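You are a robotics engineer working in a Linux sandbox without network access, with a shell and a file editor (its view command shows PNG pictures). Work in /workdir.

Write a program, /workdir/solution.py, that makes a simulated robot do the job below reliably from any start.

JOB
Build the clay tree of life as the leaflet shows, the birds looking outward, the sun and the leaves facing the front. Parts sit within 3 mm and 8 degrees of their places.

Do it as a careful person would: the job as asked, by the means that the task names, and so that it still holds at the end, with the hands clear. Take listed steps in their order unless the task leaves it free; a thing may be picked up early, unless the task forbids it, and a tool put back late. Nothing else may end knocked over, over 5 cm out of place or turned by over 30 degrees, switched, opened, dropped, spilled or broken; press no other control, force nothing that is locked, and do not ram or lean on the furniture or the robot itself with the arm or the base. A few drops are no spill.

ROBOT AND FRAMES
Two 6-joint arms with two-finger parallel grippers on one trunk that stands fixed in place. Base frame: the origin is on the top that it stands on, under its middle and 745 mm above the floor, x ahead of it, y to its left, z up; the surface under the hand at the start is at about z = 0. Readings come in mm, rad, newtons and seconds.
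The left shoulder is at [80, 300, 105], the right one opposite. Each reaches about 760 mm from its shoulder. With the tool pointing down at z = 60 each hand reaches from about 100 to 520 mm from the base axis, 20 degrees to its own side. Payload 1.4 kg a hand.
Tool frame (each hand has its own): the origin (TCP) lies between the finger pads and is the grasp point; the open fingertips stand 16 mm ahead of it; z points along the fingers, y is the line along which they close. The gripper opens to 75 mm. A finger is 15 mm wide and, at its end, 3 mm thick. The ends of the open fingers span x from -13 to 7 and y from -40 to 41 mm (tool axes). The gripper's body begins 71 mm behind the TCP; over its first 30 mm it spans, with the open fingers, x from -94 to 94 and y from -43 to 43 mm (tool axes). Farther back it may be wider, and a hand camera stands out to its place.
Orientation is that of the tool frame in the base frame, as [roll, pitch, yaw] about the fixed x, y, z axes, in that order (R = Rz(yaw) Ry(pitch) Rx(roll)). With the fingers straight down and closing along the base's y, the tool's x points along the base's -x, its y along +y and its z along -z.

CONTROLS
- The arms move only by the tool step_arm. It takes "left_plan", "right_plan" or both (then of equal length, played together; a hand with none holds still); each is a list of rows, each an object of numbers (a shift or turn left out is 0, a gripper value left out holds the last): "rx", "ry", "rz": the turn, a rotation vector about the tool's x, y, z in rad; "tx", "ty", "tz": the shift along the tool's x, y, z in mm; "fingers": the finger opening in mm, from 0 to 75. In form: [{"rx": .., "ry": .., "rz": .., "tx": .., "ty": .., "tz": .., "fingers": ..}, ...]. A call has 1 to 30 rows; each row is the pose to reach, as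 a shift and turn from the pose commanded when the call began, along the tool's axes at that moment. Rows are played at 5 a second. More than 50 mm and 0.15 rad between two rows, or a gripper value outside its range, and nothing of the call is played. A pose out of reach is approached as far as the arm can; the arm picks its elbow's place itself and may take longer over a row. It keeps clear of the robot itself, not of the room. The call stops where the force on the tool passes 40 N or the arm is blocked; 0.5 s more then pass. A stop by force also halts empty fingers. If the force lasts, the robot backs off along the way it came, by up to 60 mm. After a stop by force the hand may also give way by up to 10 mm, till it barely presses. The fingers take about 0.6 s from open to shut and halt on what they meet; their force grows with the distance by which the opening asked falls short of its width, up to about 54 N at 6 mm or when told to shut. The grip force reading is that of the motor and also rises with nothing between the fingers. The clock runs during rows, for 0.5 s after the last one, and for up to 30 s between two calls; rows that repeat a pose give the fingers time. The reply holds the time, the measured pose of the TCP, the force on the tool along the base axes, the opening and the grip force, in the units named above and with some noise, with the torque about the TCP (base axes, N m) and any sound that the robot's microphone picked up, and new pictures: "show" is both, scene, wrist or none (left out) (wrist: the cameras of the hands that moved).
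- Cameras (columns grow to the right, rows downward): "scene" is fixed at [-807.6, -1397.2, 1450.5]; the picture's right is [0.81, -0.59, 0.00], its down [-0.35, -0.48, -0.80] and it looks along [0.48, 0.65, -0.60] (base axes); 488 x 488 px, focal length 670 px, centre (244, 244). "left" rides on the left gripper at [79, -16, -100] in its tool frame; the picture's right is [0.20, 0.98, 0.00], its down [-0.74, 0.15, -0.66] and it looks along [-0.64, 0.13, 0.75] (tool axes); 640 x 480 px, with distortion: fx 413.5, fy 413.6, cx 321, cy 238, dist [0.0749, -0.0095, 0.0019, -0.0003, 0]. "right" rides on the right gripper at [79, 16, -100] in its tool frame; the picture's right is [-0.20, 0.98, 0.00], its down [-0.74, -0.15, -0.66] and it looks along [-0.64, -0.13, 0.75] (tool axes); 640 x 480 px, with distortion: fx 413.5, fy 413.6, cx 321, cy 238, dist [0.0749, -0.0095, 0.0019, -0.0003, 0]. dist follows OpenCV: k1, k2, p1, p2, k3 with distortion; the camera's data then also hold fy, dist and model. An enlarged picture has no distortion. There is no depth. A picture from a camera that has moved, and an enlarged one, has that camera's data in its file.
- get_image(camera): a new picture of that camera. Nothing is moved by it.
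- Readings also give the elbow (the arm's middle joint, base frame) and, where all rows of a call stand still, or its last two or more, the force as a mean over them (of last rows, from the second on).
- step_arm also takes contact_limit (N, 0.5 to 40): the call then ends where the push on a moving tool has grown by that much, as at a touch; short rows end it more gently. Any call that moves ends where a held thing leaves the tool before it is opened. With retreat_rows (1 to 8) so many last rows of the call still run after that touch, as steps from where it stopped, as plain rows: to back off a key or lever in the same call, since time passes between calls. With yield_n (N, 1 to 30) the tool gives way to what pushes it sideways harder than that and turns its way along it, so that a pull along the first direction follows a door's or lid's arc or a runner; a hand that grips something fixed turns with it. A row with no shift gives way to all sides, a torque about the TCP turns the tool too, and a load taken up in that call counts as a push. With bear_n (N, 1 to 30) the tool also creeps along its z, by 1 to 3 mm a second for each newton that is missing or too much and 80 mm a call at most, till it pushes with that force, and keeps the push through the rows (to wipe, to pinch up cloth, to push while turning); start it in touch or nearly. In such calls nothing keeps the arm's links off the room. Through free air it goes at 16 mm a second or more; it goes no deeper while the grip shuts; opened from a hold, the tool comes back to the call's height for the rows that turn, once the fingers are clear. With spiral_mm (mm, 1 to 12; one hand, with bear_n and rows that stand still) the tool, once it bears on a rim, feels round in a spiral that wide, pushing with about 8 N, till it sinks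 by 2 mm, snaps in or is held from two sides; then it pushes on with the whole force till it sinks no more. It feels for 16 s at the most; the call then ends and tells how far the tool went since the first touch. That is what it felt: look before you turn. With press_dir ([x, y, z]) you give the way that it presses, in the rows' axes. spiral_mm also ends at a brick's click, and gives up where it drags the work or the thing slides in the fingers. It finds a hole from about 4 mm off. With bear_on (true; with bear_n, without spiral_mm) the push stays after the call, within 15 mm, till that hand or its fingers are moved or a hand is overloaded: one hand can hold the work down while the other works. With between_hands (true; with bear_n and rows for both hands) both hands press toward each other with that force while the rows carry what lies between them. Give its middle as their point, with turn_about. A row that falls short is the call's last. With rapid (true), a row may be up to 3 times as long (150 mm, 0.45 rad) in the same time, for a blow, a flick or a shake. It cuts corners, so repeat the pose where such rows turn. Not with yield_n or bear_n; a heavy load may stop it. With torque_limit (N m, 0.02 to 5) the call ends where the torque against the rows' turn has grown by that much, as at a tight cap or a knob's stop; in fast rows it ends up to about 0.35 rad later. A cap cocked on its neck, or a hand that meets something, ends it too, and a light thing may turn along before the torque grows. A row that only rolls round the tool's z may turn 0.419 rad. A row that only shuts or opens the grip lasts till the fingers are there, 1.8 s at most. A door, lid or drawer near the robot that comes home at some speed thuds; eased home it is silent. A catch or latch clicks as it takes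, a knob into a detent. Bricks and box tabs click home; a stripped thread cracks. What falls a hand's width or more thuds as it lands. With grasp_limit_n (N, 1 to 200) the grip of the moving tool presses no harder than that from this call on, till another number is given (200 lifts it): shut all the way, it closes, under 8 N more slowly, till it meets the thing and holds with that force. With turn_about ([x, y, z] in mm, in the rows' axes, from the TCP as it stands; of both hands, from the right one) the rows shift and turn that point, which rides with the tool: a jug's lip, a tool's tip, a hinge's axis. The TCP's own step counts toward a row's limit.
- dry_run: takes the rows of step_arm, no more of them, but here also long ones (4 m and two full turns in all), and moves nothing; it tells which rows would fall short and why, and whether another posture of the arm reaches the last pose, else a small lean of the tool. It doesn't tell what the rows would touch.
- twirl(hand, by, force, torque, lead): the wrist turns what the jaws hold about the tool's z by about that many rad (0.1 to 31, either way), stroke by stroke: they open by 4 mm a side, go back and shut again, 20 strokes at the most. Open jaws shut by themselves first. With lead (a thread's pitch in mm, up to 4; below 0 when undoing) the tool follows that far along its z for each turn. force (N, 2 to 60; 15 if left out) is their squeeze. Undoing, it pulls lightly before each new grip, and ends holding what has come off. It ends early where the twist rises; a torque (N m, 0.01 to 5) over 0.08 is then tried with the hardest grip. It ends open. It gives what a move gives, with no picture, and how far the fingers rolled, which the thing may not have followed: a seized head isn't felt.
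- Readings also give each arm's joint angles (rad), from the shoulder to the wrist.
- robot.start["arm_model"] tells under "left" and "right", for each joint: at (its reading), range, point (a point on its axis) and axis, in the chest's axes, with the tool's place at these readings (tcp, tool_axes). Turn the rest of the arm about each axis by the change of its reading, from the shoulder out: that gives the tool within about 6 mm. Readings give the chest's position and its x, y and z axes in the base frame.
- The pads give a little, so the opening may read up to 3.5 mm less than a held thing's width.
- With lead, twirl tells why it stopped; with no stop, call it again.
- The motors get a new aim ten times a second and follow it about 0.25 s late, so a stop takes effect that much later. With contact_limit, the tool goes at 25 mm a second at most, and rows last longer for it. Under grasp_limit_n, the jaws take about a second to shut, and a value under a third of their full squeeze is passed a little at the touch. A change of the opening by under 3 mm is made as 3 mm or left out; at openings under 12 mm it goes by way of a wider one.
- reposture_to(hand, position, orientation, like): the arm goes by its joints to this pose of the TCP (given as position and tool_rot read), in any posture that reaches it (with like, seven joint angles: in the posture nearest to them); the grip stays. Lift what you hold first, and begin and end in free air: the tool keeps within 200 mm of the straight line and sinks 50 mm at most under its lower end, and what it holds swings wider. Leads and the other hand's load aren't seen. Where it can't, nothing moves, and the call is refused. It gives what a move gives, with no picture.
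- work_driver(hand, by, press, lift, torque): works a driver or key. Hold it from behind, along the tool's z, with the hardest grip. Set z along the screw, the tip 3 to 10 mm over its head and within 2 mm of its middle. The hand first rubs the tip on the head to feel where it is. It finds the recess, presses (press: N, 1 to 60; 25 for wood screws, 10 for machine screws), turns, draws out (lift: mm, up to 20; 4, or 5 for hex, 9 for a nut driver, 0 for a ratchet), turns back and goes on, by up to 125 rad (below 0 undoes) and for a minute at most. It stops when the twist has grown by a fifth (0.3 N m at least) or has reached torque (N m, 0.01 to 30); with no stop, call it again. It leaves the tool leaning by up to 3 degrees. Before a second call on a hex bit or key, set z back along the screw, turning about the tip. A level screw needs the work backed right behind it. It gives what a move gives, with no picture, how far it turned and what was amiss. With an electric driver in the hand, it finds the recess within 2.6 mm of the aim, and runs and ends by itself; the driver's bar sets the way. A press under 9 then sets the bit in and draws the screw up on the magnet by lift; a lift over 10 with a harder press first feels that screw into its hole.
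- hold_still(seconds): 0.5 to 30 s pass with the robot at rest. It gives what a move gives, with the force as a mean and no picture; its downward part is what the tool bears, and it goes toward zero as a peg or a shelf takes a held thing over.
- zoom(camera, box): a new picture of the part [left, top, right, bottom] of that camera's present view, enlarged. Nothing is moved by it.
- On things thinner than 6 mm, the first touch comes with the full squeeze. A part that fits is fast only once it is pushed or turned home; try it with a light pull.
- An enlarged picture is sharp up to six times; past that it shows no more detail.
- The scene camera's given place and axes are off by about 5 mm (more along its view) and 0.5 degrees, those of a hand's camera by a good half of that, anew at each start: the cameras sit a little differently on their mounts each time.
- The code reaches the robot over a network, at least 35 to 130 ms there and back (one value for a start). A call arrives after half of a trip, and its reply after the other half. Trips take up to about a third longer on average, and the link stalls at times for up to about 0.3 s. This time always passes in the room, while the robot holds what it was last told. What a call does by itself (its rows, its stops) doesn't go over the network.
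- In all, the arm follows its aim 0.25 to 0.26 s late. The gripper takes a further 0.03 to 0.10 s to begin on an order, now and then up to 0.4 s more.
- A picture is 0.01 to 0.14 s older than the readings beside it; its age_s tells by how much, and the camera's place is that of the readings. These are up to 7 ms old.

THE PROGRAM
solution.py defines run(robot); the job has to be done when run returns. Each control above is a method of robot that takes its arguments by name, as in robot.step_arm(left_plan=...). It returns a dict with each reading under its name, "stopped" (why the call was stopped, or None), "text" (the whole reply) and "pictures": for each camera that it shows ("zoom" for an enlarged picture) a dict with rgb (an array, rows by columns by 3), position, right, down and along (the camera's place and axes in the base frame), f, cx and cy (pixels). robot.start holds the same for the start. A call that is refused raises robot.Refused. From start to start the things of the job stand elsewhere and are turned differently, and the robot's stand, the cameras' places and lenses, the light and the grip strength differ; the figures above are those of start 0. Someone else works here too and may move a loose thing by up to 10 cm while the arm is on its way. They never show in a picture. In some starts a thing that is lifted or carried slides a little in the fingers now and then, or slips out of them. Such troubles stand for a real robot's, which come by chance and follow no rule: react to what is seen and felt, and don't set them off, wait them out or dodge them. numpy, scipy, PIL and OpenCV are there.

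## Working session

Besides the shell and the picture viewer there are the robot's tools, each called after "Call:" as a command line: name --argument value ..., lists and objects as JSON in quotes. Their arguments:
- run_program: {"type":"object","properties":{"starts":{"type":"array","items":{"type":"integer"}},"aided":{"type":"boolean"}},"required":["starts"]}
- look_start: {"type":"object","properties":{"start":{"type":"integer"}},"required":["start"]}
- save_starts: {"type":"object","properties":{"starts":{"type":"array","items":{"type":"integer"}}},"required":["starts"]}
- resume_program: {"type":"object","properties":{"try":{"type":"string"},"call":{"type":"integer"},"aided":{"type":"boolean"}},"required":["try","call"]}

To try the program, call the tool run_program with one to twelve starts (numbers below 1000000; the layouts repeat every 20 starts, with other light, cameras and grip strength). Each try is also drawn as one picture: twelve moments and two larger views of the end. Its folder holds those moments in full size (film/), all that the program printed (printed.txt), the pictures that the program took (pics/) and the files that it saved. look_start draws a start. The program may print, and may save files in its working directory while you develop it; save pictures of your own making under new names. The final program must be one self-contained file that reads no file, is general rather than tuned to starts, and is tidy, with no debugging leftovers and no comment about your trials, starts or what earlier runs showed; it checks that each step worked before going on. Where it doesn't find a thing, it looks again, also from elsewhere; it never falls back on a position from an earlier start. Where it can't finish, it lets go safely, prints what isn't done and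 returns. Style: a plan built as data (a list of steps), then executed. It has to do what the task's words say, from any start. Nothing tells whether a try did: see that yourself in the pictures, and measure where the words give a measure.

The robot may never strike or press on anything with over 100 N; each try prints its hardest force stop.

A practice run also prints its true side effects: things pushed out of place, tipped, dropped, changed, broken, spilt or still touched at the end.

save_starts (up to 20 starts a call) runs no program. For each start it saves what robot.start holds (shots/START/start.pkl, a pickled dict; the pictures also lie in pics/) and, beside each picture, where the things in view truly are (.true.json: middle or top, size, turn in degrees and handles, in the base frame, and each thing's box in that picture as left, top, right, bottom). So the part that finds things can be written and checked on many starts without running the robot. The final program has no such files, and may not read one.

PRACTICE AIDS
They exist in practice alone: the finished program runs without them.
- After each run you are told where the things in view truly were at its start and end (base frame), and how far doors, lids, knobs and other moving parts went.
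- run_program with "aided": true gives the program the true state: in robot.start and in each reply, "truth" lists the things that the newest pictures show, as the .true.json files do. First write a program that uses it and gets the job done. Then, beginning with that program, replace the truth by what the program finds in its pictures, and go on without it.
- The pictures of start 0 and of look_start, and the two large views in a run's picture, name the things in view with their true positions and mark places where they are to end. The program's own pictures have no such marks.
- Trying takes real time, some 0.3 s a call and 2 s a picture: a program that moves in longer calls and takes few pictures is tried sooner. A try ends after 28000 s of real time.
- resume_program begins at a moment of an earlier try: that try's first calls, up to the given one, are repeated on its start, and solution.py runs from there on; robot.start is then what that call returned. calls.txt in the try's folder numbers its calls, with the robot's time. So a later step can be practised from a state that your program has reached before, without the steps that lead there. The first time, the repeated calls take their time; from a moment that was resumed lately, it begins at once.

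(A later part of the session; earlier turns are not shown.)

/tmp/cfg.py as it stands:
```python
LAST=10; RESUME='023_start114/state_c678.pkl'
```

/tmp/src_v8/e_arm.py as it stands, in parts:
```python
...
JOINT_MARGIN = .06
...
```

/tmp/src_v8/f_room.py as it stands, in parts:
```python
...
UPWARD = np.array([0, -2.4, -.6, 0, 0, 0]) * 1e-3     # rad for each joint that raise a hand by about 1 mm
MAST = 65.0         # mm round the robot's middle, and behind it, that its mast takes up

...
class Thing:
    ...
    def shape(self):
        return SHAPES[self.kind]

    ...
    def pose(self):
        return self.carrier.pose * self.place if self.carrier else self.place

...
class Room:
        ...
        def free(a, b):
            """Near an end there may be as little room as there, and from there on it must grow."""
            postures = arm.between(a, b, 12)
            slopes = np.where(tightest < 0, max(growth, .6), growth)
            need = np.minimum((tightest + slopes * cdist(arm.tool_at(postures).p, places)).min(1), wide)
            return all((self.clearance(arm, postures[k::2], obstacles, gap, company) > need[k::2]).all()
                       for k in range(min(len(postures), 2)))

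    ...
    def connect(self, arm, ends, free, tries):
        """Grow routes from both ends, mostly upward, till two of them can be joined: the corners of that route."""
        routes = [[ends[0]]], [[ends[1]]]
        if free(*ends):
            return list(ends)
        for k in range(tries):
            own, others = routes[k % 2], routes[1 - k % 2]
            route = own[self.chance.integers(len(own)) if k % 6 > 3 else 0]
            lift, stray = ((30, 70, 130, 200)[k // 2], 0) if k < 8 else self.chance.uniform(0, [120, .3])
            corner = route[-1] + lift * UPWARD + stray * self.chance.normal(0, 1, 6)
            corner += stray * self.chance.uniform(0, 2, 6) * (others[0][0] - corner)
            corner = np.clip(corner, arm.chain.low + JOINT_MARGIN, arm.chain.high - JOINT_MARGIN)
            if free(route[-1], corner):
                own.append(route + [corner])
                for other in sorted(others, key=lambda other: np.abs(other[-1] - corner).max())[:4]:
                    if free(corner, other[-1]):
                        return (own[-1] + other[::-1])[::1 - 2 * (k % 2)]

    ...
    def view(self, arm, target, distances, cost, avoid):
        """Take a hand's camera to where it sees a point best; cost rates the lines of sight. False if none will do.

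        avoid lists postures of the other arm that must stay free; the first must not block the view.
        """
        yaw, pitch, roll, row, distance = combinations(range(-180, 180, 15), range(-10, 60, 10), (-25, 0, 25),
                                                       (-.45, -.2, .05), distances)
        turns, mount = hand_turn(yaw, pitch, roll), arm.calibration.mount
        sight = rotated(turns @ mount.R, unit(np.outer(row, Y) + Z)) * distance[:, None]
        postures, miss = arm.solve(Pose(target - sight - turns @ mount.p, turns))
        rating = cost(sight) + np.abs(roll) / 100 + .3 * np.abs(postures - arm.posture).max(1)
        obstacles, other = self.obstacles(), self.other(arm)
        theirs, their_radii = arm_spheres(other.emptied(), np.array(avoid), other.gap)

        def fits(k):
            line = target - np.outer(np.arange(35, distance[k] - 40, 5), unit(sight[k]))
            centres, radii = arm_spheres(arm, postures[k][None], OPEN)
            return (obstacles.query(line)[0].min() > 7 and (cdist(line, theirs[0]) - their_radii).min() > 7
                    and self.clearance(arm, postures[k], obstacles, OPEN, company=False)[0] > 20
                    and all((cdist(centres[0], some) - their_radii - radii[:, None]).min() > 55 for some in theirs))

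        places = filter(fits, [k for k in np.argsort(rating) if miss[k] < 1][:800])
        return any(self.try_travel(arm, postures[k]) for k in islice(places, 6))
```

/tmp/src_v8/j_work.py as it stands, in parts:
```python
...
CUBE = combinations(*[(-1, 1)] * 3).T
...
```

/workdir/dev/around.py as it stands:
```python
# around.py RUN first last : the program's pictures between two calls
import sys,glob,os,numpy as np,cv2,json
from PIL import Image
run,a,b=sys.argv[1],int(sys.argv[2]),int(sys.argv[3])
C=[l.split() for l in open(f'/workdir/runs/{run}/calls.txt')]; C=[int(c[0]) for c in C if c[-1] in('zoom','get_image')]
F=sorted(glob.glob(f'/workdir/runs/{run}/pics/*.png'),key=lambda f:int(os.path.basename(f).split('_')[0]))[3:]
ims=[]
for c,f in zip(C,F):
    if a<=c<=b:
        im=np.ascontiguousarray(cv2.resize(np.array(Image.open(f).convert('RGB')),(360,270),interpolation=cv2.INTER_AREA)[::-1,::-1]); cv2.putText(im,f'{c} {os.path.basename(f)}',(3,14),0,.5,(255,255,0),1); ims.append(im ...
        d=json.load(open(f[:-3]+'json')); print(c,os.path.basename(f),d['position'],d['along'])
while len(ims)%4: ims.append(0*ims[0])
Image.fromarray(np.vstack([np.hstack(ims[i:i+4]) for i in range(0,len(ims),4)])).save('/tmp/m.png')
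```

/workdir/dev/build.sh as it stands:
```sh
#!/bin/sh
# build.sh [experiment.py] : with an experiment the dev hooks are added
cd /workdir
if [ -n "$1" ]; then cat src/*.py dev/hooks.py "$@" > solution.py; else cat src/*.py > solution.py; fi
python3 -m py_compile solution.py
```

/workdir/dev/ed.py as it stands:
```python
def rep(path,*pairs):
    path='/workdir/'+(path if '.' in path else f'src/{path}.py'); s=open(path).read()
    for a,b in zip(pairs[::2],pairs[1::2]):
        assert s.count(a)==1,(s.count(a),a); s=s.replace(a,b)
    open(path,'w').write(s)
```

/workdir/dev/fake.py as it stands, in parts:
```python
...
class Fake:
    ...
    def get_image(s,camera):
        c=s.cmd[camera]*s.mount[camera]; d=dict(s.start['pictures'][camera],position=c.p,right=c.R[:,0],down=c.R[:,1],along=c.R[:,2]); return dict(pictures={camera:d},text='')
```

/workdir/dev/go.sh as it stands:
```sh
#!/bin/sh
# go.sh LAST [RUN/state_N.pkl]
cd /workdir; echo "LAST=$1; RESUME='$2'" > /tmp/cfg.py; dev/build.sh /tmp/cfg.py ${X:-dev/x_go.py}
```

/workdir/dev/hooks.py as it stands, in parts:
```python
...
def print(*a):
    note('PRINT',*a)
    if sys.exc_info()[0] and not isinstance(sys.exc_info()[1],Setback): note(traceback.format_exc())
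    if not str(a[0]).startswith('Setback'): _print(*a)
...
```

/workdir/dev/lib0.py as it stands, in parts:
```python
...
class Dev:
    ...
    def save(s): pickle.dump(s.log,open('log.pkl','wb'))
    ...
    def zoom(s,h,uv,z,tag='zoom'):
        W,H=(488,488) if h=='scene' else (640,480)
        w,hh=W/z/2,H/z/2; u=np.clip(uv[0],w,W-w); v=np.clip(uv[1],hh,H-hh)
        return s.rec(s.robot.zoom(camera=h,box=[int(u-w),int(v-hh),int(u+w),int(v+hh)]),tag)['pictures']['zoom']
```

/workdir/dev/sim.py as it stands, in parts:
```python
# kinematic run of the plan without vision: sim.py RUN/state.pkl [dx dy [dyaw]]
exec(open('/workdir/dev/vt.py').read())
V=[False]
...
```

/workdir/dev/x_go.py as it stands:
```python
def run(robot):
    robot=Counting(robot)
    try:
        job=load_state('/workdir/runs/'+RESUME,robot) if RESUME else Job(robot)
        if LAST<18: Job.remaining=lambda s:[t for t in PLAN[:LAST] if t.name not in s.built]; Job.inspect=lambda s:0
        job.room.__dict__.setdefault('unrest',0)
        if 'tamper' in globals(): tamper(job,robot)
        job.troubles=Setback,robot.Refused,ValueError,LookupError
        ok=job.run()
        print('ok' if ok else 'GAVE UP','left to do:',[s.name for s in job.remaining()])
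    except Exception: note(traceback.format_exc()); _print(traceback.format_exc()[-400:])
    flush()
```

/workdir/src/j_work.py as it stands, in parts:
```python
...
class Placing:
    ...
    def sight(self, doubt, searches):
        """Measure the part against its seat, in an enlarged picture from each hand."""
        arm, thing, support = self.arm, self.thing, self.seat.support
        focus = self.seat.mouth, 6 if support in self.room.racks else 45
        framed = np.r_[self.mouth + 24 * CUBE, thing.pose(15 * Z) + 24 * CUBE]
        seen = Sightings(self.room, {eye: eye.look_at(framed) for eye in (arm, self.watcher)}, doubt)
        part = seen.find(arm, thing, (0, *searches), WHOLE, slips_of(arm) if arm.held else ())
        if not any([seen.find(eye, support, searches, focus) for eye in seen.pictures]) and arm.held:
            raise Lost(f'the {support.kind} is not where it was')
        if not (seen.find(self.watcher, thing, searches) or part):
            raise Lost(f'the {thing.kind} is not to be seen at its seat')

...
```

View /tmp/fin.png

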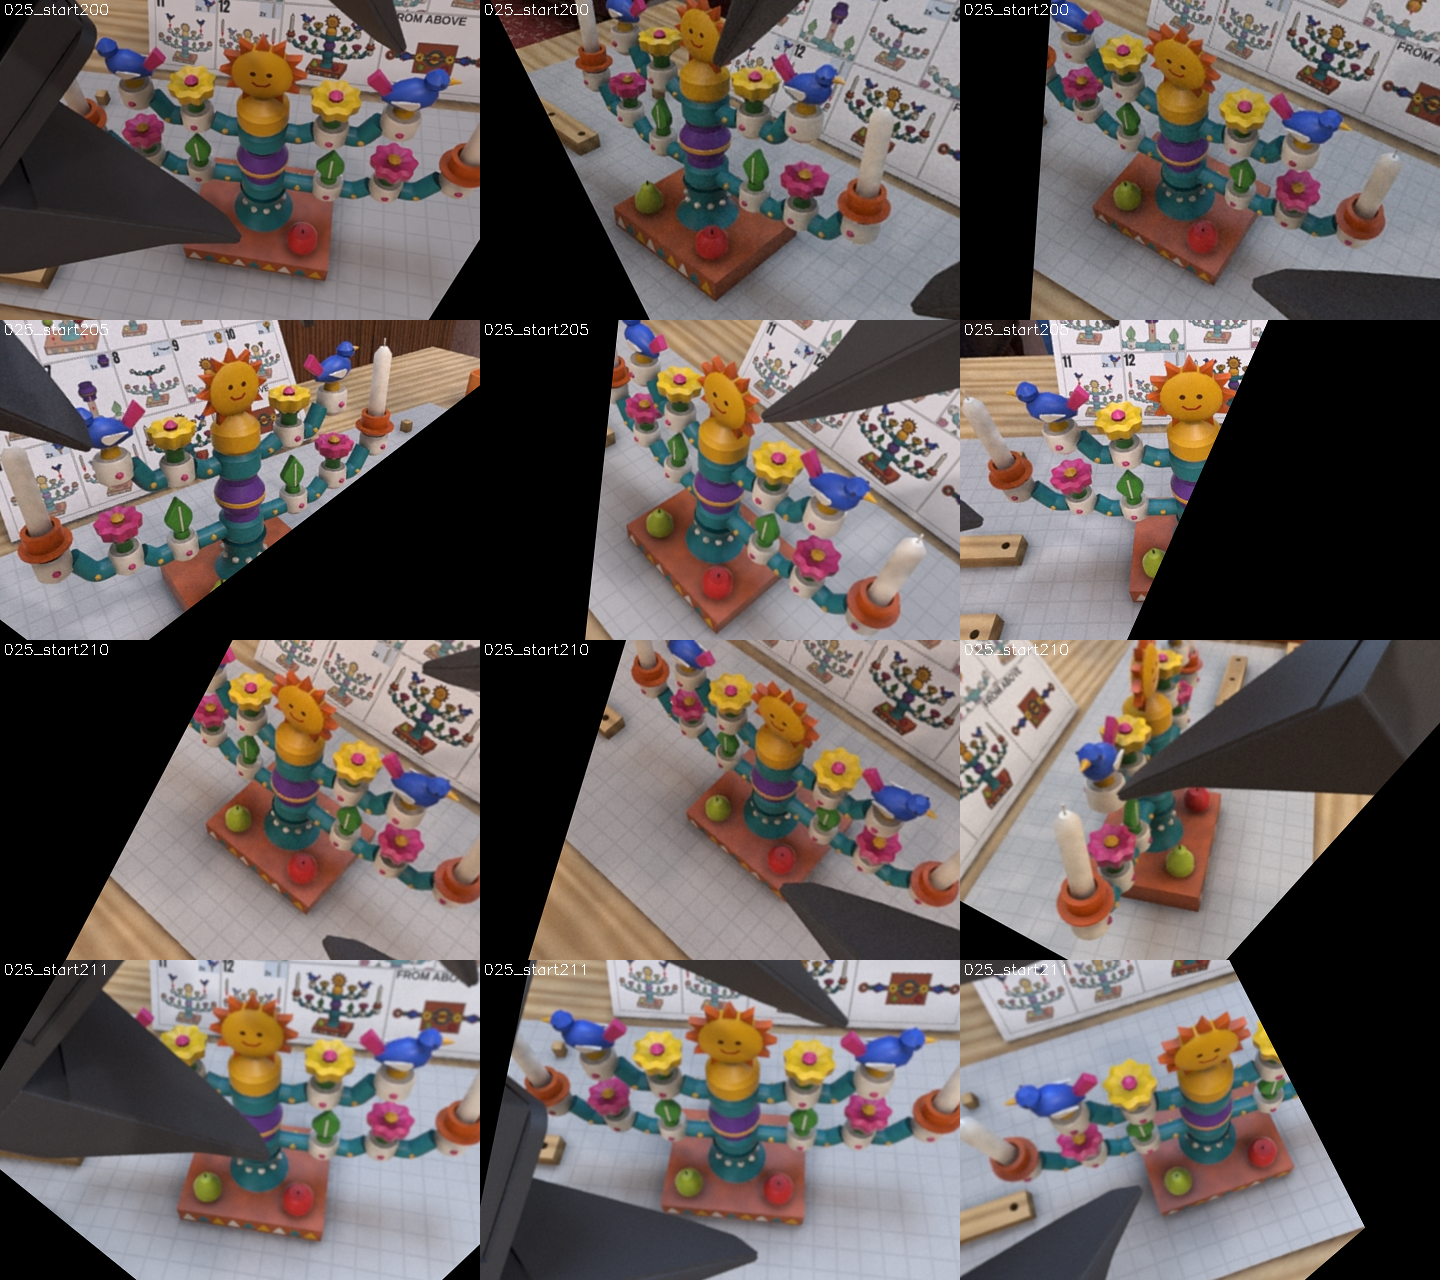

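View /tmp/m.png

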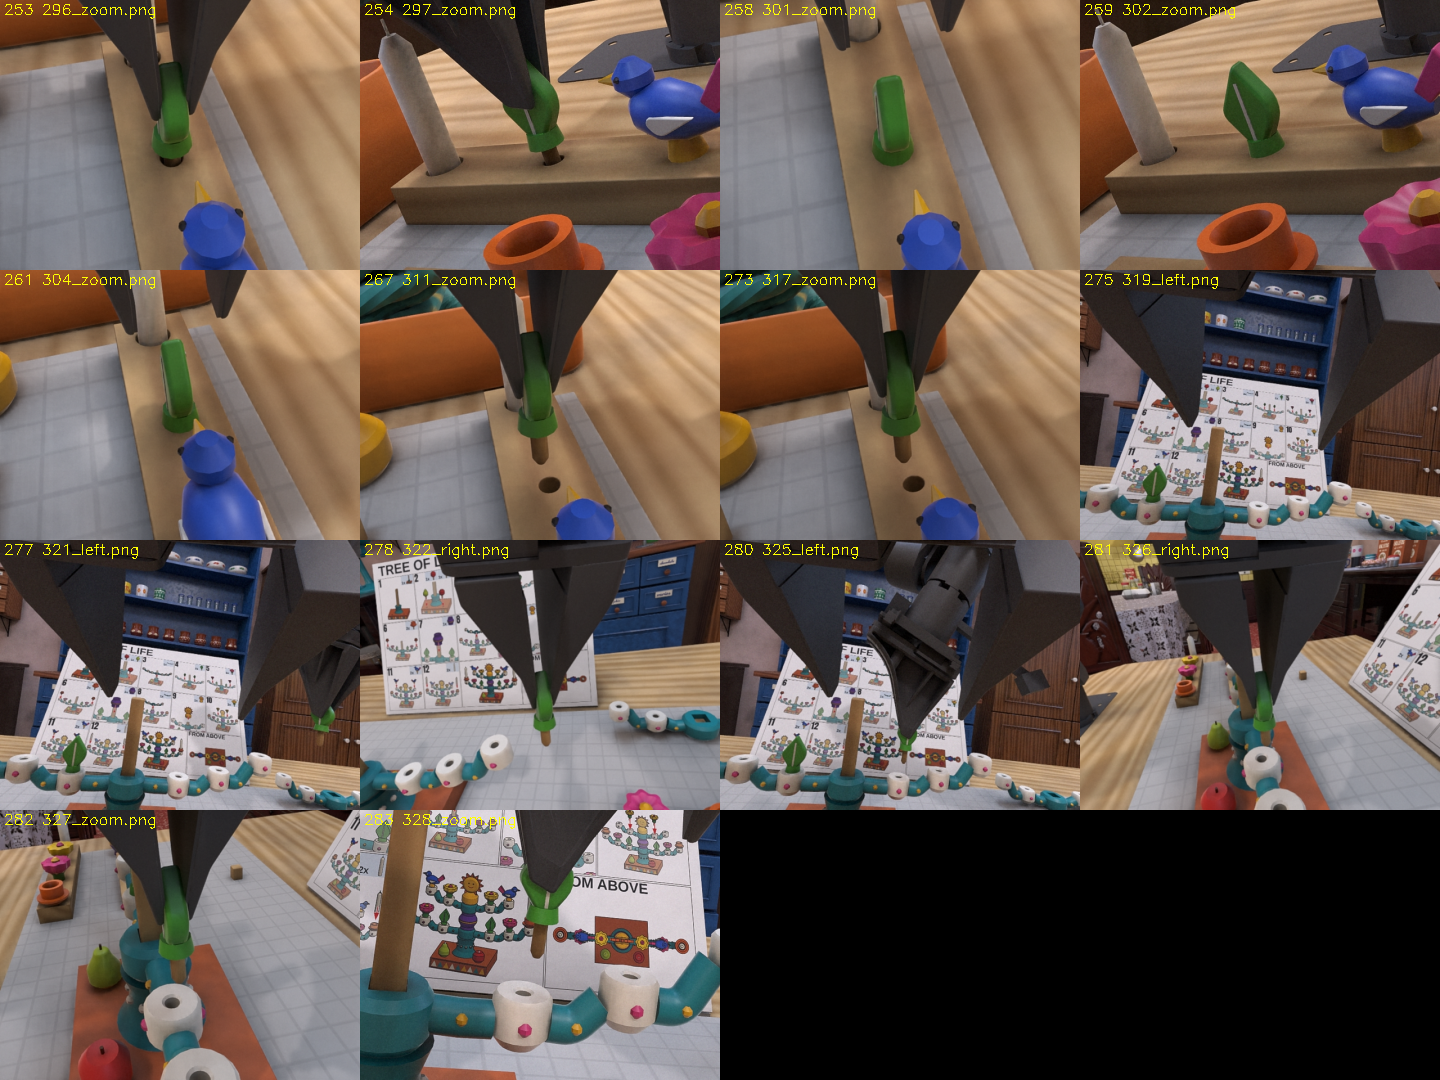

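```bash
cd /workdir; cat > solution.py <<'EOF'
def run(robot):
    print(robot.start['text'])
    robot.get_image(camera='scene')
    robot.get_image(camera='left')
    robot.zoom(camera='scene', box=[40, 60, 340, 360])
    print(robot.hold_still(seconds=1)['text'])
EOF
for s in 200 203 208; do echo == $s; dev/py around.py 025_start$s 690 2000 | awk '{printf "%s:%s ", $1, substr($2,5,1)}'; echo; done
```

```text
== 200
692:r 694:r 695:l 697:r 698:l 699:z 700:z 702:z 703:z 705:z 706:z 708:z 709:z 711:r 712:l 715:z 716:z 720:z 726:z 728:r 730:r 731:l 733:r 734:l 735:z 736:z 739:z 740:z 742:z 743:z 745:r 746:l 749:z 750:z 754:z 760:z 762:l 765:l 766:r 768:l 769:r 770:z 771:z 775:z 776:z 778:z 779:z 781:l 782:r 785:z 786:z 790:z 796:z 798:l 799:r 800:z 801:z 804:z 805:z 807:z 808:z 810:l 811:r 814:z 815:z 819:l 821:l 823:l 825:l 828:r 830:r 832:r 835:r 
== 203
690:z 694:z 695:z 697:z 698:z 700:r 701:l 703:r 704:l 707:z 708:z 712:z 720:z 721:z 725:r 727:r 728:l 730:r 731:l 732:z 733:z 736:z 737:z 739:z 740:z 742:r 743:l 746:z 747:z 751:z 757:z 759:r 761:r 762:l 764:r 765:l 766:z 767:z 771:z 772:z 776:z 777:z 780:z 781:z 783:z 784:z 786:r 787:l 790:z 791:z 795:z 801:z 804:l 806:l 807:r 809:l 810:r 811:z 812:z 816:z 817:z 819:z 820:z 822:z 823:z 825:z 826:z 828:z 829:z 831:l 832:r 835:z 836:z 840:z 846:z 848:l 849:r 850:z 851:z 854:z 855:z 858:z 859:z 862:z 863:z 865:z 866:z 868:z 869:z 871:l 872:r 875:z 876:z 880:l 882:l 885:l 887:l 890:r 892:r 894:r 897:r 
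== 208
691:z 692:z 694:z 695:z 699:z 700:z 703:z 715:z 719:r 721:r 722:l 724:r 725:l 726:z 727:z 729:z 730:z 732:z 733:z 737:z 738:z 740:z 741:z 745:z 746:z 750:z 756:z 758:r 760:r 761:l 764:r 765:l 766:z 767:z 771:z 772:z 776:z 777:z 779:z 780:z 782:r 783:l 785:r 786:l 789:z 790:z 794:z 803:z 807:r 809:r 810:l 812:r 813:l 814:z 815:z 819:z 820:z 823:z 824:z 828:z 829:z 833:z 834:z 836:z 837:z 839:z 840:z 844:z 845:z 849:z 850:z 852:z 853:z 857:z 858:z 860:z 861:z 863:r 864:l 866:r 867:l 869:r 870:l 873:z 874:z 878:z 884:z 886:r 888:r 889:l 891:r 892:l 893:z 894:z 896:z 897:z 899:z 900:z 902:r 903:l 905:r 906:l 908:r 909:l 911:r 912:l 914:r 915:l 918:z 919:z 923:z 929:z 932:l 934:_ 935:_ 937:_ 938:_ 939:_ 940:_ 944:_ 945:_ 949:_ 950:_ 954:_ 955:_ 959:_ 960:_ 962:_ 963:_ 965:_ 966:_ 968:_ 969:_ 971:_ 972:_ 974:_ 975:_ 977:_ 978:_ 980:_ 981:_ 983:_ 984:_ 986:_ 987:_ 991:_ 992:_ 996:_ 1004:_ 1006:_ 1007:_ 1008:_ 1009:_ 1013:_ 1014:_ 1016:_ 1017:_ 1019:_ 1020:_ 1023:_ 1024:_ 1026:_ 1027:_ 1029:_ 1030:_ 1032:_ 1033:_ 1035:_ 1036:_ 1038:_ 1039:_ 1041:_ 1042:_ 1044:_ 1045:_ 1048:_ 1049:_ 1053:_ 1055:_ 1057:_ 1060:_ 1063:_ 1065:_ 1067:_ 1070:_ 
```

Call:
resume_program --try "025_start205" --call 269

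```text
start 205: the program ran to its end; ended at 696 s after 4 calls; force stops 0; side effects: tree leaf1 is still touched; picture: runs/026_start205/film.png
truly, at the start (base frame, mm): tree trunk middle [330.0, 95.0, 90.0], turned -90.0 degrees; long bough middle [460.0, 315.0, 35.0], turned -90.0 degrees; trunk bead middle [330.0, 462.0, 29.0], turned -90.0 degrees; short bough middle [460.0, -260.0, 32.0], turned -90.0 degrees; clay sun middle [330.0, -342.0, 47.0], turned -90.0 degrees; clay leaf middle [330.0, 289.0, 37.0], turned -90.0 degrees; pink clay flower middle [245.0, 346.0, 33.0], turned -90.0 degrees; candle holder middle [245.0, 288.0, 29.0], turned -90.0 degrees; yellow clay flower middle [245.0, 404.0, 33.0], turned -90.0 degrees; clay bird middle [330.0, 347.0, 37.0], turned -90.0 degrees; thin candle middle [245.0, 462.0, 47.0], turned -90.0 degrees; clay leaf middle [245.0, -283.0, 37.0], turned -90.0 degrees; candle holder middle [330.0, -226.0, 29.0], turned -90.0 degrees; clay bird middle [245.0, -225.0, 37.0], turned -90.0 degrees; thin candle middle [245.0, -342.0, 47.0], turned -90.0 degrees; clay pear middle [330.0, 404.0, 33.0], turned -90.0 degrees
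truly, at the end (base frame, mm): tree trunk middle [330.0, 95.0, 90.0], turned -90.0 degrees; long bough middle [332.0, 95.0, 95.0], turned -89.0 degrees; short bough middle [460.0, -260.0, 32.0], turned -90.0 degrees; clay sun middle [330.0, -342.0, 47.0], turned -90.0 degrees; clay leaf middle [331.0, 150.0, 101.0], turned -89.0 degrees; candle holder middle [245.0, 288.0, 29.0], turned -90.0 degrees; clay bird middle [330.0, 347.0, 37.0], turned -90.0 degrees; thin candle middle [245.0, 462.0, 47.0], turned -90.0 degrees; clay leaf middle [247.0, -285.0, 64.0], turned 90.0 degrees; yellow clay flower middle [245.0, -168.0, 33.0], turned -90.0 degrees; clay bird middle [245.0, -225.0, 37.0], turned -90.0 degrees; thin candle middle [245.0, -342.0, 47.0], turned -90.0 degrees; clay pear middle [299.0, 135.0, 37.0], turned 129.0 degrees; clay apple middle [298.0, 55.0, 35.0], turned 24.0 degrees; teal t-shirt middle [326.0, -512.0, 36.0], its own corners (two of the hem, then the upper outer ends) [[331.0, -591.0, 5.0], [322.0, -519.0, 5.0], [424.0, -463.0, 5.0], [249.0, -567.0, 5.0]], the middle of its top edge [349.0, -428.0, 9.0], 21% lying open; washing tray middle [335.0, -515.0, 30.0], turned 0.0 degrees
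clock: 694.5
left_position: [346.0, -90.9, 310.3]
left_tool_rot: [3.047, 0.92, 2.656]
left_force: [-0.3, 1.7, -2.0]
left_wrist_torque: [0.02, -0.01, 0.01]
left_finger_gap: 74.6
left_grip_force: 0.0
left_joint angles: [1.089, 0.808, 0.0, 0.012, 1.539, 2.128, 0.417]
left_elbow: [158.1, 113.1, 287.1]
right_position: [248.7, -285.2, 82.0]
right_tool_rot: [3.094, 0.419, 1.461]
right_force: [0.8, 0.2, -0.7]
right_wrist_torque: [-0.01, 0.03, -0.02]
right_finger_gap: 7.1
right_grip_force: 40.4
right_joint angles: [0.229, -0.283, 0.0, 2.227, 1.299, 1.981, 1.922]
right_elbow: [8.0, -312.1, 359.1]
left joints allow a turn about the tool's z of: [2.443, 0.0]
chest position: [-0.1, 0.0, 105.0]
chest axes: [[1.0, 0.0, 0.0], [0.0, 1.0, 0.0], [0.0, 0.0, 1.0]]
stops so far: 1
stopped in row 24 (left hand): the arm was blocked; the commanded pose is now the measured one
clock: 696.2
left_position: [346.0, -90.9, 310.3]
left_tool_rot: [3.047, 0.92, 2.656]
left_force: [-0.2, 1.9, -1.7]
left_mean force: [-0.48, 1.35, -1.98]
left_wrist_torque: [0.02, 0.0, 0.0]
left_finger_gap: 74.6
left_grip_force: 0.0
left_joint angles: [1.089, 0.808, 0.0, 0.014, 1.539, 2.128, 0.417]
left_elbow: [158.1, 113.1, 287.1]
right_position: [248.7, -285.2, 82.0]
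right_tool_rot: [3.094, 0.419, 1.461]
right_force: [0.4, 0.3, -0.3]
right_mean force: [-0.11, 0.02, 0.08]
right_wrist_torque: [0.01, 0.0, -0.01]
right_finger_gap: 7.1
right_grip_force: 40.8
right_joint angles: [0.229, -0.283, 0.0, 2.227, 1.299, 1.981, 1.922]
right_elbow: [8.0, -312.1, 359.1]
chest position: [-0.1, 0.0, 105.0]
chest axes: [[1.0, 0.0, 0.0], [0.0, 1.0, 0.0], [0.0, 0.0, 1.0]]
stops so far: 1
```

```bash
cd /workdir; cp /tmp/solution_v8.py solution.py; dev/py around.py 025_start203 811 846 >/dev/null; cp /tmp/m.png /tmp/m1.png; dev/py around.py 025_start200 770 815 > /dev/null
```

```text
(no output)
```

View /tmp/m1.png

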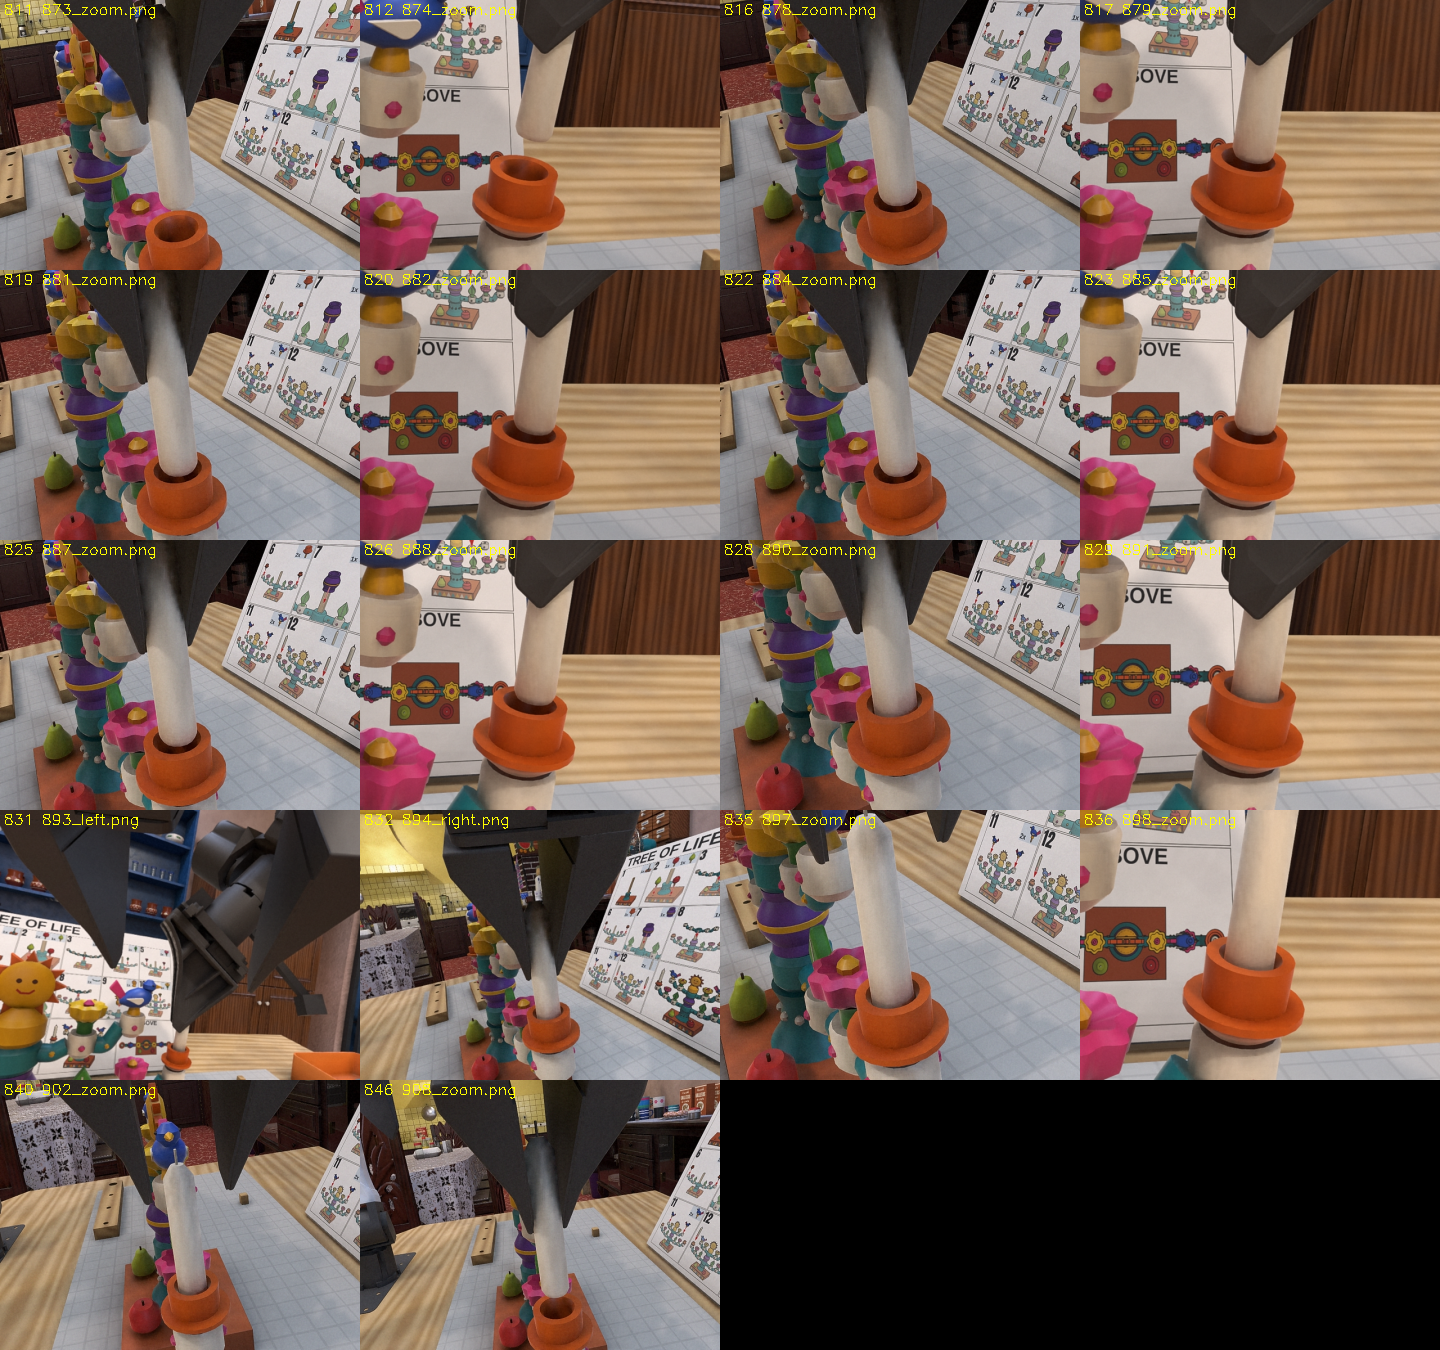

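```bash
cd /workdir; for r in runs/021_* runs/023_*; do awk -v r=$r '/STEP/ {s=$3" "$4} /CHECK/ && s ~ /candle/ {print substr(r,6), s, $0}' $r/log.txt | sed 's/offsets.*gap/gap/' ; done | cut -c1-170
```

```text
021_start1 left candle [803]  CHECK xy [0.1 -0.3] over 0.07 lean [-0. -0.] yaw 0.00 gap 28.10 chi 0/0/0/0
021_start1 right candle [849]  CHECK xy [-0.4 -0.3] over 0.00 lean [-0.2 0. ] yaw 0.00 gap 28.10 chi 0/0/0/0
021_start2 left candle [760]  CHECK xy [-0.2 -0.1] over -0.00 lean [-0.1 0.1] yaw -0.00 gap 28.00 chi 0/0/0/0
021_start2 right candle [804]  CHECK xy [-0.3 -0.2] over -0.01 lean [-0.1 -0.2] yaw -0.00 gap 28.00 chi 0/0/0/0
021_start52 left candle [817]  CHECK xy [0.4 0.3] over 0.87 lean [-0.  0.1] yaw -0.00 gap 28.10 chi 1/0/0/0
021_start52 right candle [875]  CHECK xy [0.1 -0.1] over -0.00 lean [-0.1 -0.1] yaw 0.00 gap 28.10 chi 0/0/0/0
021_start53 left candle [796]  CHECK xy [-0.2 0.3] over -0.29 lean [-0.1 0.1] yaw -0.00 gap 28.20 chi 0/0/0/0
021_start53 right candle [861]  CHECK xy [0.1 0.3] over -3.71 lean [-0.1 0.1] yaw -0.00 gap 28.20 chi 0/0/0/0
021_start53 right candle [932]  CHECK xy [-0.1 0.1] over -0.01 lean [-0.1 0. ] yaw -0.00 gap 28.20 chi 0/0/0/0
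021_start54 left candle [889]  CHECK xy [0. 0.1] over -0.13 lean [0. -0.] yaw 0.00 gap 28.10 chi 0/0/0/0
021_start54 right candle [945]  CHECK xy [0. -0.1] over -0.07 lean [0.1 -0.1] yaw -0.00 gap 28.10 chi 0/0/0/1
021_start55 left candle [851]  CHECK xy [0.2 0. ] over -0.00 lean [-0.  0.1] yaw 0.00 gap 28.20 chi 0/0/0/0
021_start55 right candle [921]  CHECK xy [-0. -0.] over -0.00 lean [0.1 -0.1] yaw -0.00 gap 28.20 chi 0/0/0/0
021_start56 left candle [834]  CHECK xy [0. -0.] over 0.52 lean [-0.1 0.1] yaw -0.00 gap 28.20 chi 1/0/0/0
021_start56 right candle [884]  CHECK xy [-0.2 0.3] over -0.00 lean [-0.1 0.1] yaw 0.00 gap 28.20 chi 0/0/0/0
021_start57 left candle [800]  CHECK xy [-0.2 -0.3] over 0.00 lean [-0.  0.1] yaw -0.00 gap 28.10 chi 0/0/0/0
021_start57 right candle [845]  CHECK xy [-0. -0.1] over -0.00 lean [0. 0.1] yaw -0.00 gap 28.10 chi 0/0/0/0
021_start58 left candle [861]  CHECK xy [-0.2 -0.3] over -0.00 lean [-0.2 0. ] yaw -0.00 gap 28.10 chi 0/0/0/0
021_start58 right candle [907]  CHECK xy [-0.  0.2] over -0.00 lean [-0.1 -0. ] yaw -0.00 gap 28.10 chi 0/0/0/0
021_start59 left candle [814]  CHECK xy [0.1 -0.3] over 0.41 lean [-0. -0.] yaw 0.00 gap 28.00 chi 1/0/0/1
021_start59 right candle [851]  CHECK xy [-0.  0.2] over -0.00 lean [-0.  0.2] yaw -0.00 gap 28.00 chi 0/0/0/0
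023_start111 left candle [1101]  CHECK xy [-0.2 -0.2] over -0.04 lean [-0.1 0.1] yaw -0.00 gap 28.10 chi 0/0/0/0
023_start111 right candle [1160]  CHECK xy [0.3 -0. ] over -0.00 lean [-0. -0.1] yaw -0.00 gap 28.10 chi 0/0/0/1
023_start113 left candle [931]  CHECK xy [-0.3 -0.1] over -0.00 lean [-0.1 -0.1] yaw 0.00 gap 27.90 chi 0/0/0/0
023_start115 left candle [917]  CHECK xy [0.3 0.2] over 0.00 lean [0. 0.1] yaw -0.00 gap 28.20 chi 0/0/0/0
023_start116 left candle [1035]  CHECK xy [-0.1 -0. ] over -0.00 lean [-0.1 0.1] yaw -0.00 gap 28.00 chi 0/0/0/0
023_start116 right candle [1075]  CHECK xy [-0.1 0.1] over -0.00 lean [0. -0.] yaw 0.00 gap 28.00 chi 0/0/0/1
023_start117 left candle [1025]  CHECK xy [-0.1 0.2] over -0.40 lean [-0.  0.1] yaw 0.00 gap 28.10 chi 0/0/0/1
023_start117 right candle [1061]  CHECK xy [0.1 -0.4] over -0.01 lean [0.1 -0.1] yaw -0.00 gap 28.10 chi 0/0/0/1
023_start118 left candle [1228]  CHECK xy [0.2 0.1] over -0.02 lean [0. 0.1] yaw 0.00 gap 28.20 chi 0/0/0/0
023_start118 right candle [1277]  CHECK xy [0.2 0. ] over 0.00 lean [-0.1 -0. ] yaw 0.00 gap 28.20 chi 0/0/0/0
023_start119 left candle [921]  CHECK xy [0. 0.3] over 0.04 lean [0. 0.1] yaw 0.00 gap 28.10 chi 0/0/0/0
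023_start119 right candle [968]  CHECK xy [-0.2 -0. ] over 0.00 lean [0. -0.1] yaw -0.00 gap 28.10 chi 0/0/0/0
```

```bash
cd /workdir; grep -h "PRINT Setback" runs/019_*/log.txt runs/021_*/log.txt runs/023_*/log.txt | cut -d' ' -f4- | sort | uniq -c | sort -rn | head -30; dev/py around.py 025_start208 932 1010 >/dev/null; python3 -c "
from PIL import Image
im=Image.open('/tmp/m.png'); print(im.size); im.resize((im.width*2//3,im.height*2//3)).save('/tmp/m.png')"
```

```text
     52 no hand can take the candle.
     50 no hand can take the leaf.
     40 the right arm cannot reach that far.
     23 no hand can take the bead.
     19 forced slip.
     11 the pink flower does not go onto its seat.
      9 no grip brings the yellow flower to its seat.
      6 no grip brings the leaf to its place.
      5 the trunk is not to be seen.
      5 no holder is to be seen.
      4 the trunk is not where it was.
      3 the trunk has been moved.
      2 the left arm finds no free way.
      2 the fingers did not close on the leaf.
      2 the bead is not where it was.
      1 the right arm stopped: stopped in row 5 (right hand): the held thing left the tool; the commanded pose is now the measured one.
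      1 the right arm stopped: stopped in row 11 (right hand): the held thing left the tool; the commanded pose is now the measured one.
      1 the right arm stopped: out of reach.
      1 the long bough is not where it was.
      1 the long bough is not to be seen at its seat.
      1 the left arm stopped: stopped in row 6 (left hand): the held thing left the tool; the commanded pose is now the measured one.
      1 the left arm stopped: out of reach.
      1 the fingers did not close on the bead.
      1 the candle does not sit right.
      1 the bird is not where it was.
      1 the bird is not to be seen in the hand.
      1 no hand can take the pink flower.
(1440, 2970)
```

View /tmp/m.png

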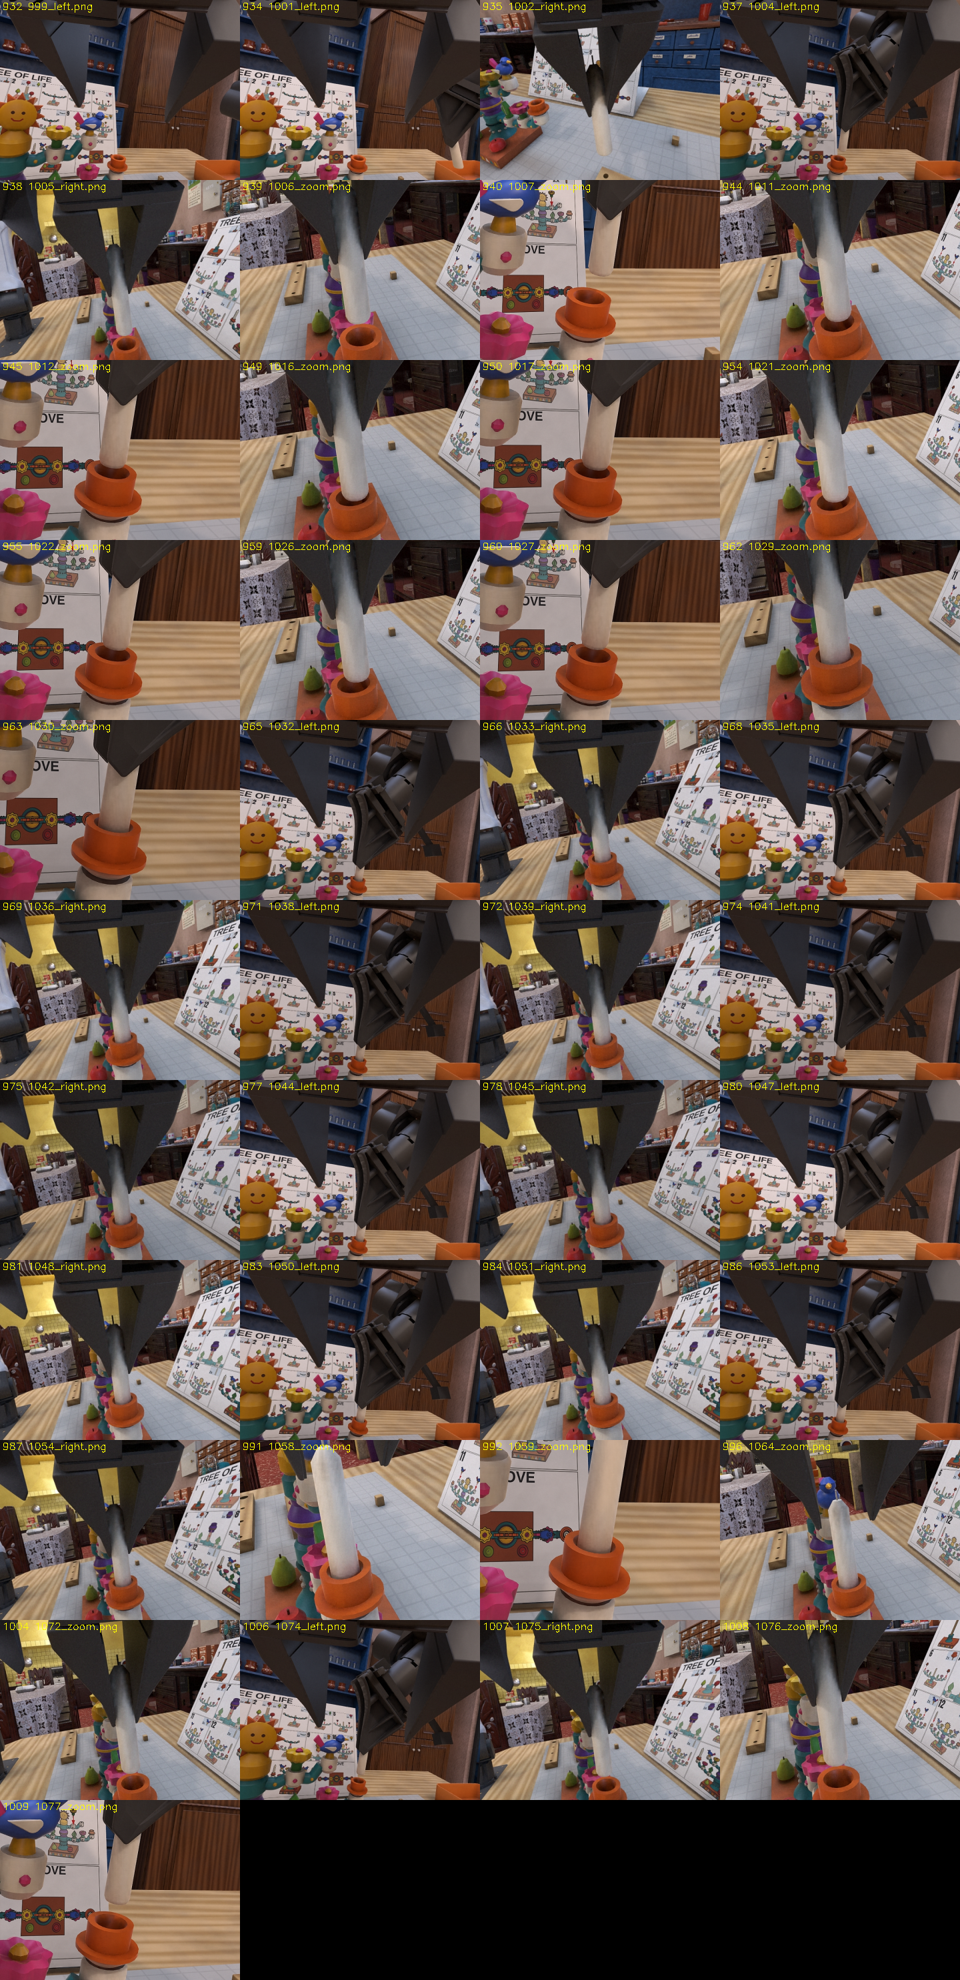

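```bash
cd /workdir; grep -l "held thing left" runs/0[12]*/log.txt | tr '\n' ' '; echo; grep -H "held thing left" runs/019*/log.txt runs/02*/log.txt | grep PRINT | cut -c1-120; python3 - <<'EOF'
import sys; sys.path.insert(0,'/workdir/dev')
from ed import rep
rep('j_work','''        framed = np.r_[self.mouth + 24 * CUBE, thing.pose(15 * Z) + 24 * CUBE]
''','''        top = 15 if arm.held else thing.shape.points[:, 2].max() - 15
        framed = np.vstack([centre + 24 * CUBE for centre in (self.mouth, thing.pose(15 * Z), thing.pose(top * Z))])
''')
rep('f_room','''MAST = 65.0 ''','''BENT = .35          # rad of bend that an elbow needs to follow its command
MAST = 65.0 ''',
'''arm.chain.high - JOINT_MARGIN)
            if free(route[-1], corner):''','''arm.chain.high - JOINT_MARGIN)
            corner[2] = max(corner[2], BENT)
            if free(route[-1], corner):''',
"[k for k in np.argsort(rating) if miss[k] < 1][:800]","[k for k in np.argsort(rating) if miss[k] < 1 and postures[k, 2] > BENT][:800]")
EOF
sed -n 1,8p src/f_room.py; dev/build.sh; dev/py sim.py 021_start56/state_0.pkl 2>&1 | cut -c1-150
```

```text
runs/016_start26/log.txt runs/017_start30/log.txt runs/017_start33/log.txt runs/017_start35/log.txt runs/019_start40/log.txt runs/021_start3/log.txt runs/022_start6/log.txt runs/023_start117/log.txt 
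runs/019_start40/log.txt:[528] PRINT Setback: the right arm stopped: stopped in row 5 (right hand): the held thing left 
runs/021_start3/log.txt:[645] PRINT Setback: the left arm stopped: stopped in row 6 (left hand): the held thing left the
runs/023_start117/log.txt:[614] PRINT Setback: the right arm stopped: stopped in row 11 (right hand): the held thing lef
# --------------------------------------------------------------------------- what is where, and ways round it

CLUTTER = 115.0     # mm to which things beside the work may reach
UPWARD = np.array([0, -2.4, -.6, 0, 0, 0]) * 1e-3     # rad for each joint that raise a hand by about 1 mm
BENT = .35          # rad of bend that an elbow needs to follow its command
MAST = 65.0         # mm round the robot's middle, and behind it, that its mast takes up


pear          [331. 385.  15.] left  yaw 95 pitch 35 w24 at[0, 0, 13] cost 6.9 tilt 0 watcher [-142. -214.  112.] angle 81 (4s)
apple         [ 331. -303.   16.] right yaw -73 pitch 35 w26 at[0, -1, 12] cost 7.7 tilt 1 watcher [-81. 244. 111.] angle 91 (3s)
long bough    [460. 295.   0.] left  yaw -75 pitch 45 w37 at[0, 1, 15] cost 5.2 tilt 0 watcher [-230. -115.  112.] angle 86 (3s)
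leaf          [331. 269.  17.] left  yaw -90 pitch 40 w8 at[0, 1, 24] cost 2.6 tilt 1 watcher [-203. -165.   99.] angle 103 (2s)
leaf          [ 246. -303.   18.] right yaw 91 pitch 10 w8 at[0, -1, 25] cost 10.8 tilt 0 STOP peg rack [ 246. -303.] tilt 0 watcher [-101.  305.  139
leaf          [ 246. -303.   16.] right yaw -90 pitch 25 w8 at[0, -1, 25] cost 3.9 tilt 0 watcher [-230.  115.  111.] angle 86 (1s)
pink flower   [246. 327.  17.] left  yaw -75 pitch 25 w33 at[0, -1, 16] cost 1.9 tilt 0 watcher [-208. -158.  100.] angle 96 (3s)
pink flower   [ 331. -187.   18.] right yaw 105 pitch 25 w33 at[0, 1, 16] cost 1.7 tilt 0 watcher [-230.  115.  111.] angle 96 (4s)
holder        [246. 269.  16.] left  yaw -60 pitch 25 w24 at[-1, 2, 23] cost 1.3 tilt 0 watcher [-192. -170.  112.] angle 77 (3s)
holder        [ 331. -245.   16.] right yaw 74 pitch 25 w24 at[0, -2, 23] cost 1.8 tilt 0 watcher [-192.  171.  111.] angle 86 (4s)
bead          [331. 444.  -1.] left  yaw 106 pitch 35 w40 at[-1, 3, 15] cost 5.3 tilt 0 watcher [   5. -265.   92.] angle 75 (2s)
short bough   [ 461. -279.   -0.] right yaw 50 pitch 30 w37 at[-1, -1, 15] cost 8.1 tilt 0 watcher [-192.  171.  111.] angle 72 (2s)
sun           [ 331. -361.   -0.] right yaw 91 pitch 5 w14 at[0, -1, 42] cost 10.5 tilt 0 STOP mat [246. -92.] tilt 0 (8s)
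sun           [246. -92.   0.] left  yaw -90 pitch 40 w14 at[0, -2, 43] cost 2.8 tilt 0 watcher [-230. -115.  112.] angle 91 (2s)
yellow flower [246. 386.  16.] left  yaw 75 pitch 30 w33 at[0, 2, 16] cost 4.0 tilt 0 watcher [-192. -170.  112.] angle 89 (3s)
yellow flower [ 246. -188.   18.] right yaw 105 pitch 30 w33 at[0, 2, 16] cost 3.1 tilt 1 watcher [-230.  115.  111.] angle 89 (2s)
bird          [331. 327.  17.] left  yaw 95 pitch 28 w21 at[0, 0, 16] cost 5.4 tilt 1 watcher [-204. -231.  167.] angle 92 (4s)
bird          [ 246. -245.   18.] left  yaw -90 pitch 35 w21 at[0, 0, 16] cost 3.0 tilt 0 watcher [-230. -115.  112.] angle 92 (3s)
candle        [246. 444.  -1.] left  yaw 1 pitch 40 w14 at[4, 0, 41] cost 3.7 tilt 0 watcher [-192. -170.  112.] angle 80 (3s)
candle        [ 246. -362.   -1.] right yaw -72 pitch 40 w14 at[2, -4, 41] cost 4.1 tilt 0 watcher [-192.  171.  111.] angle 101 (3s)
[((60, 0), 2), ((60, 2), 21), ((60, 3), 19), ((60, 4), 22), ((60, 5), 3), ((120, 4), 1), ((120, 7), 1)] 16.8 [1387]
```

```bash
cd /workdir; dev/go.sh 18
```

```text
(no output)
```

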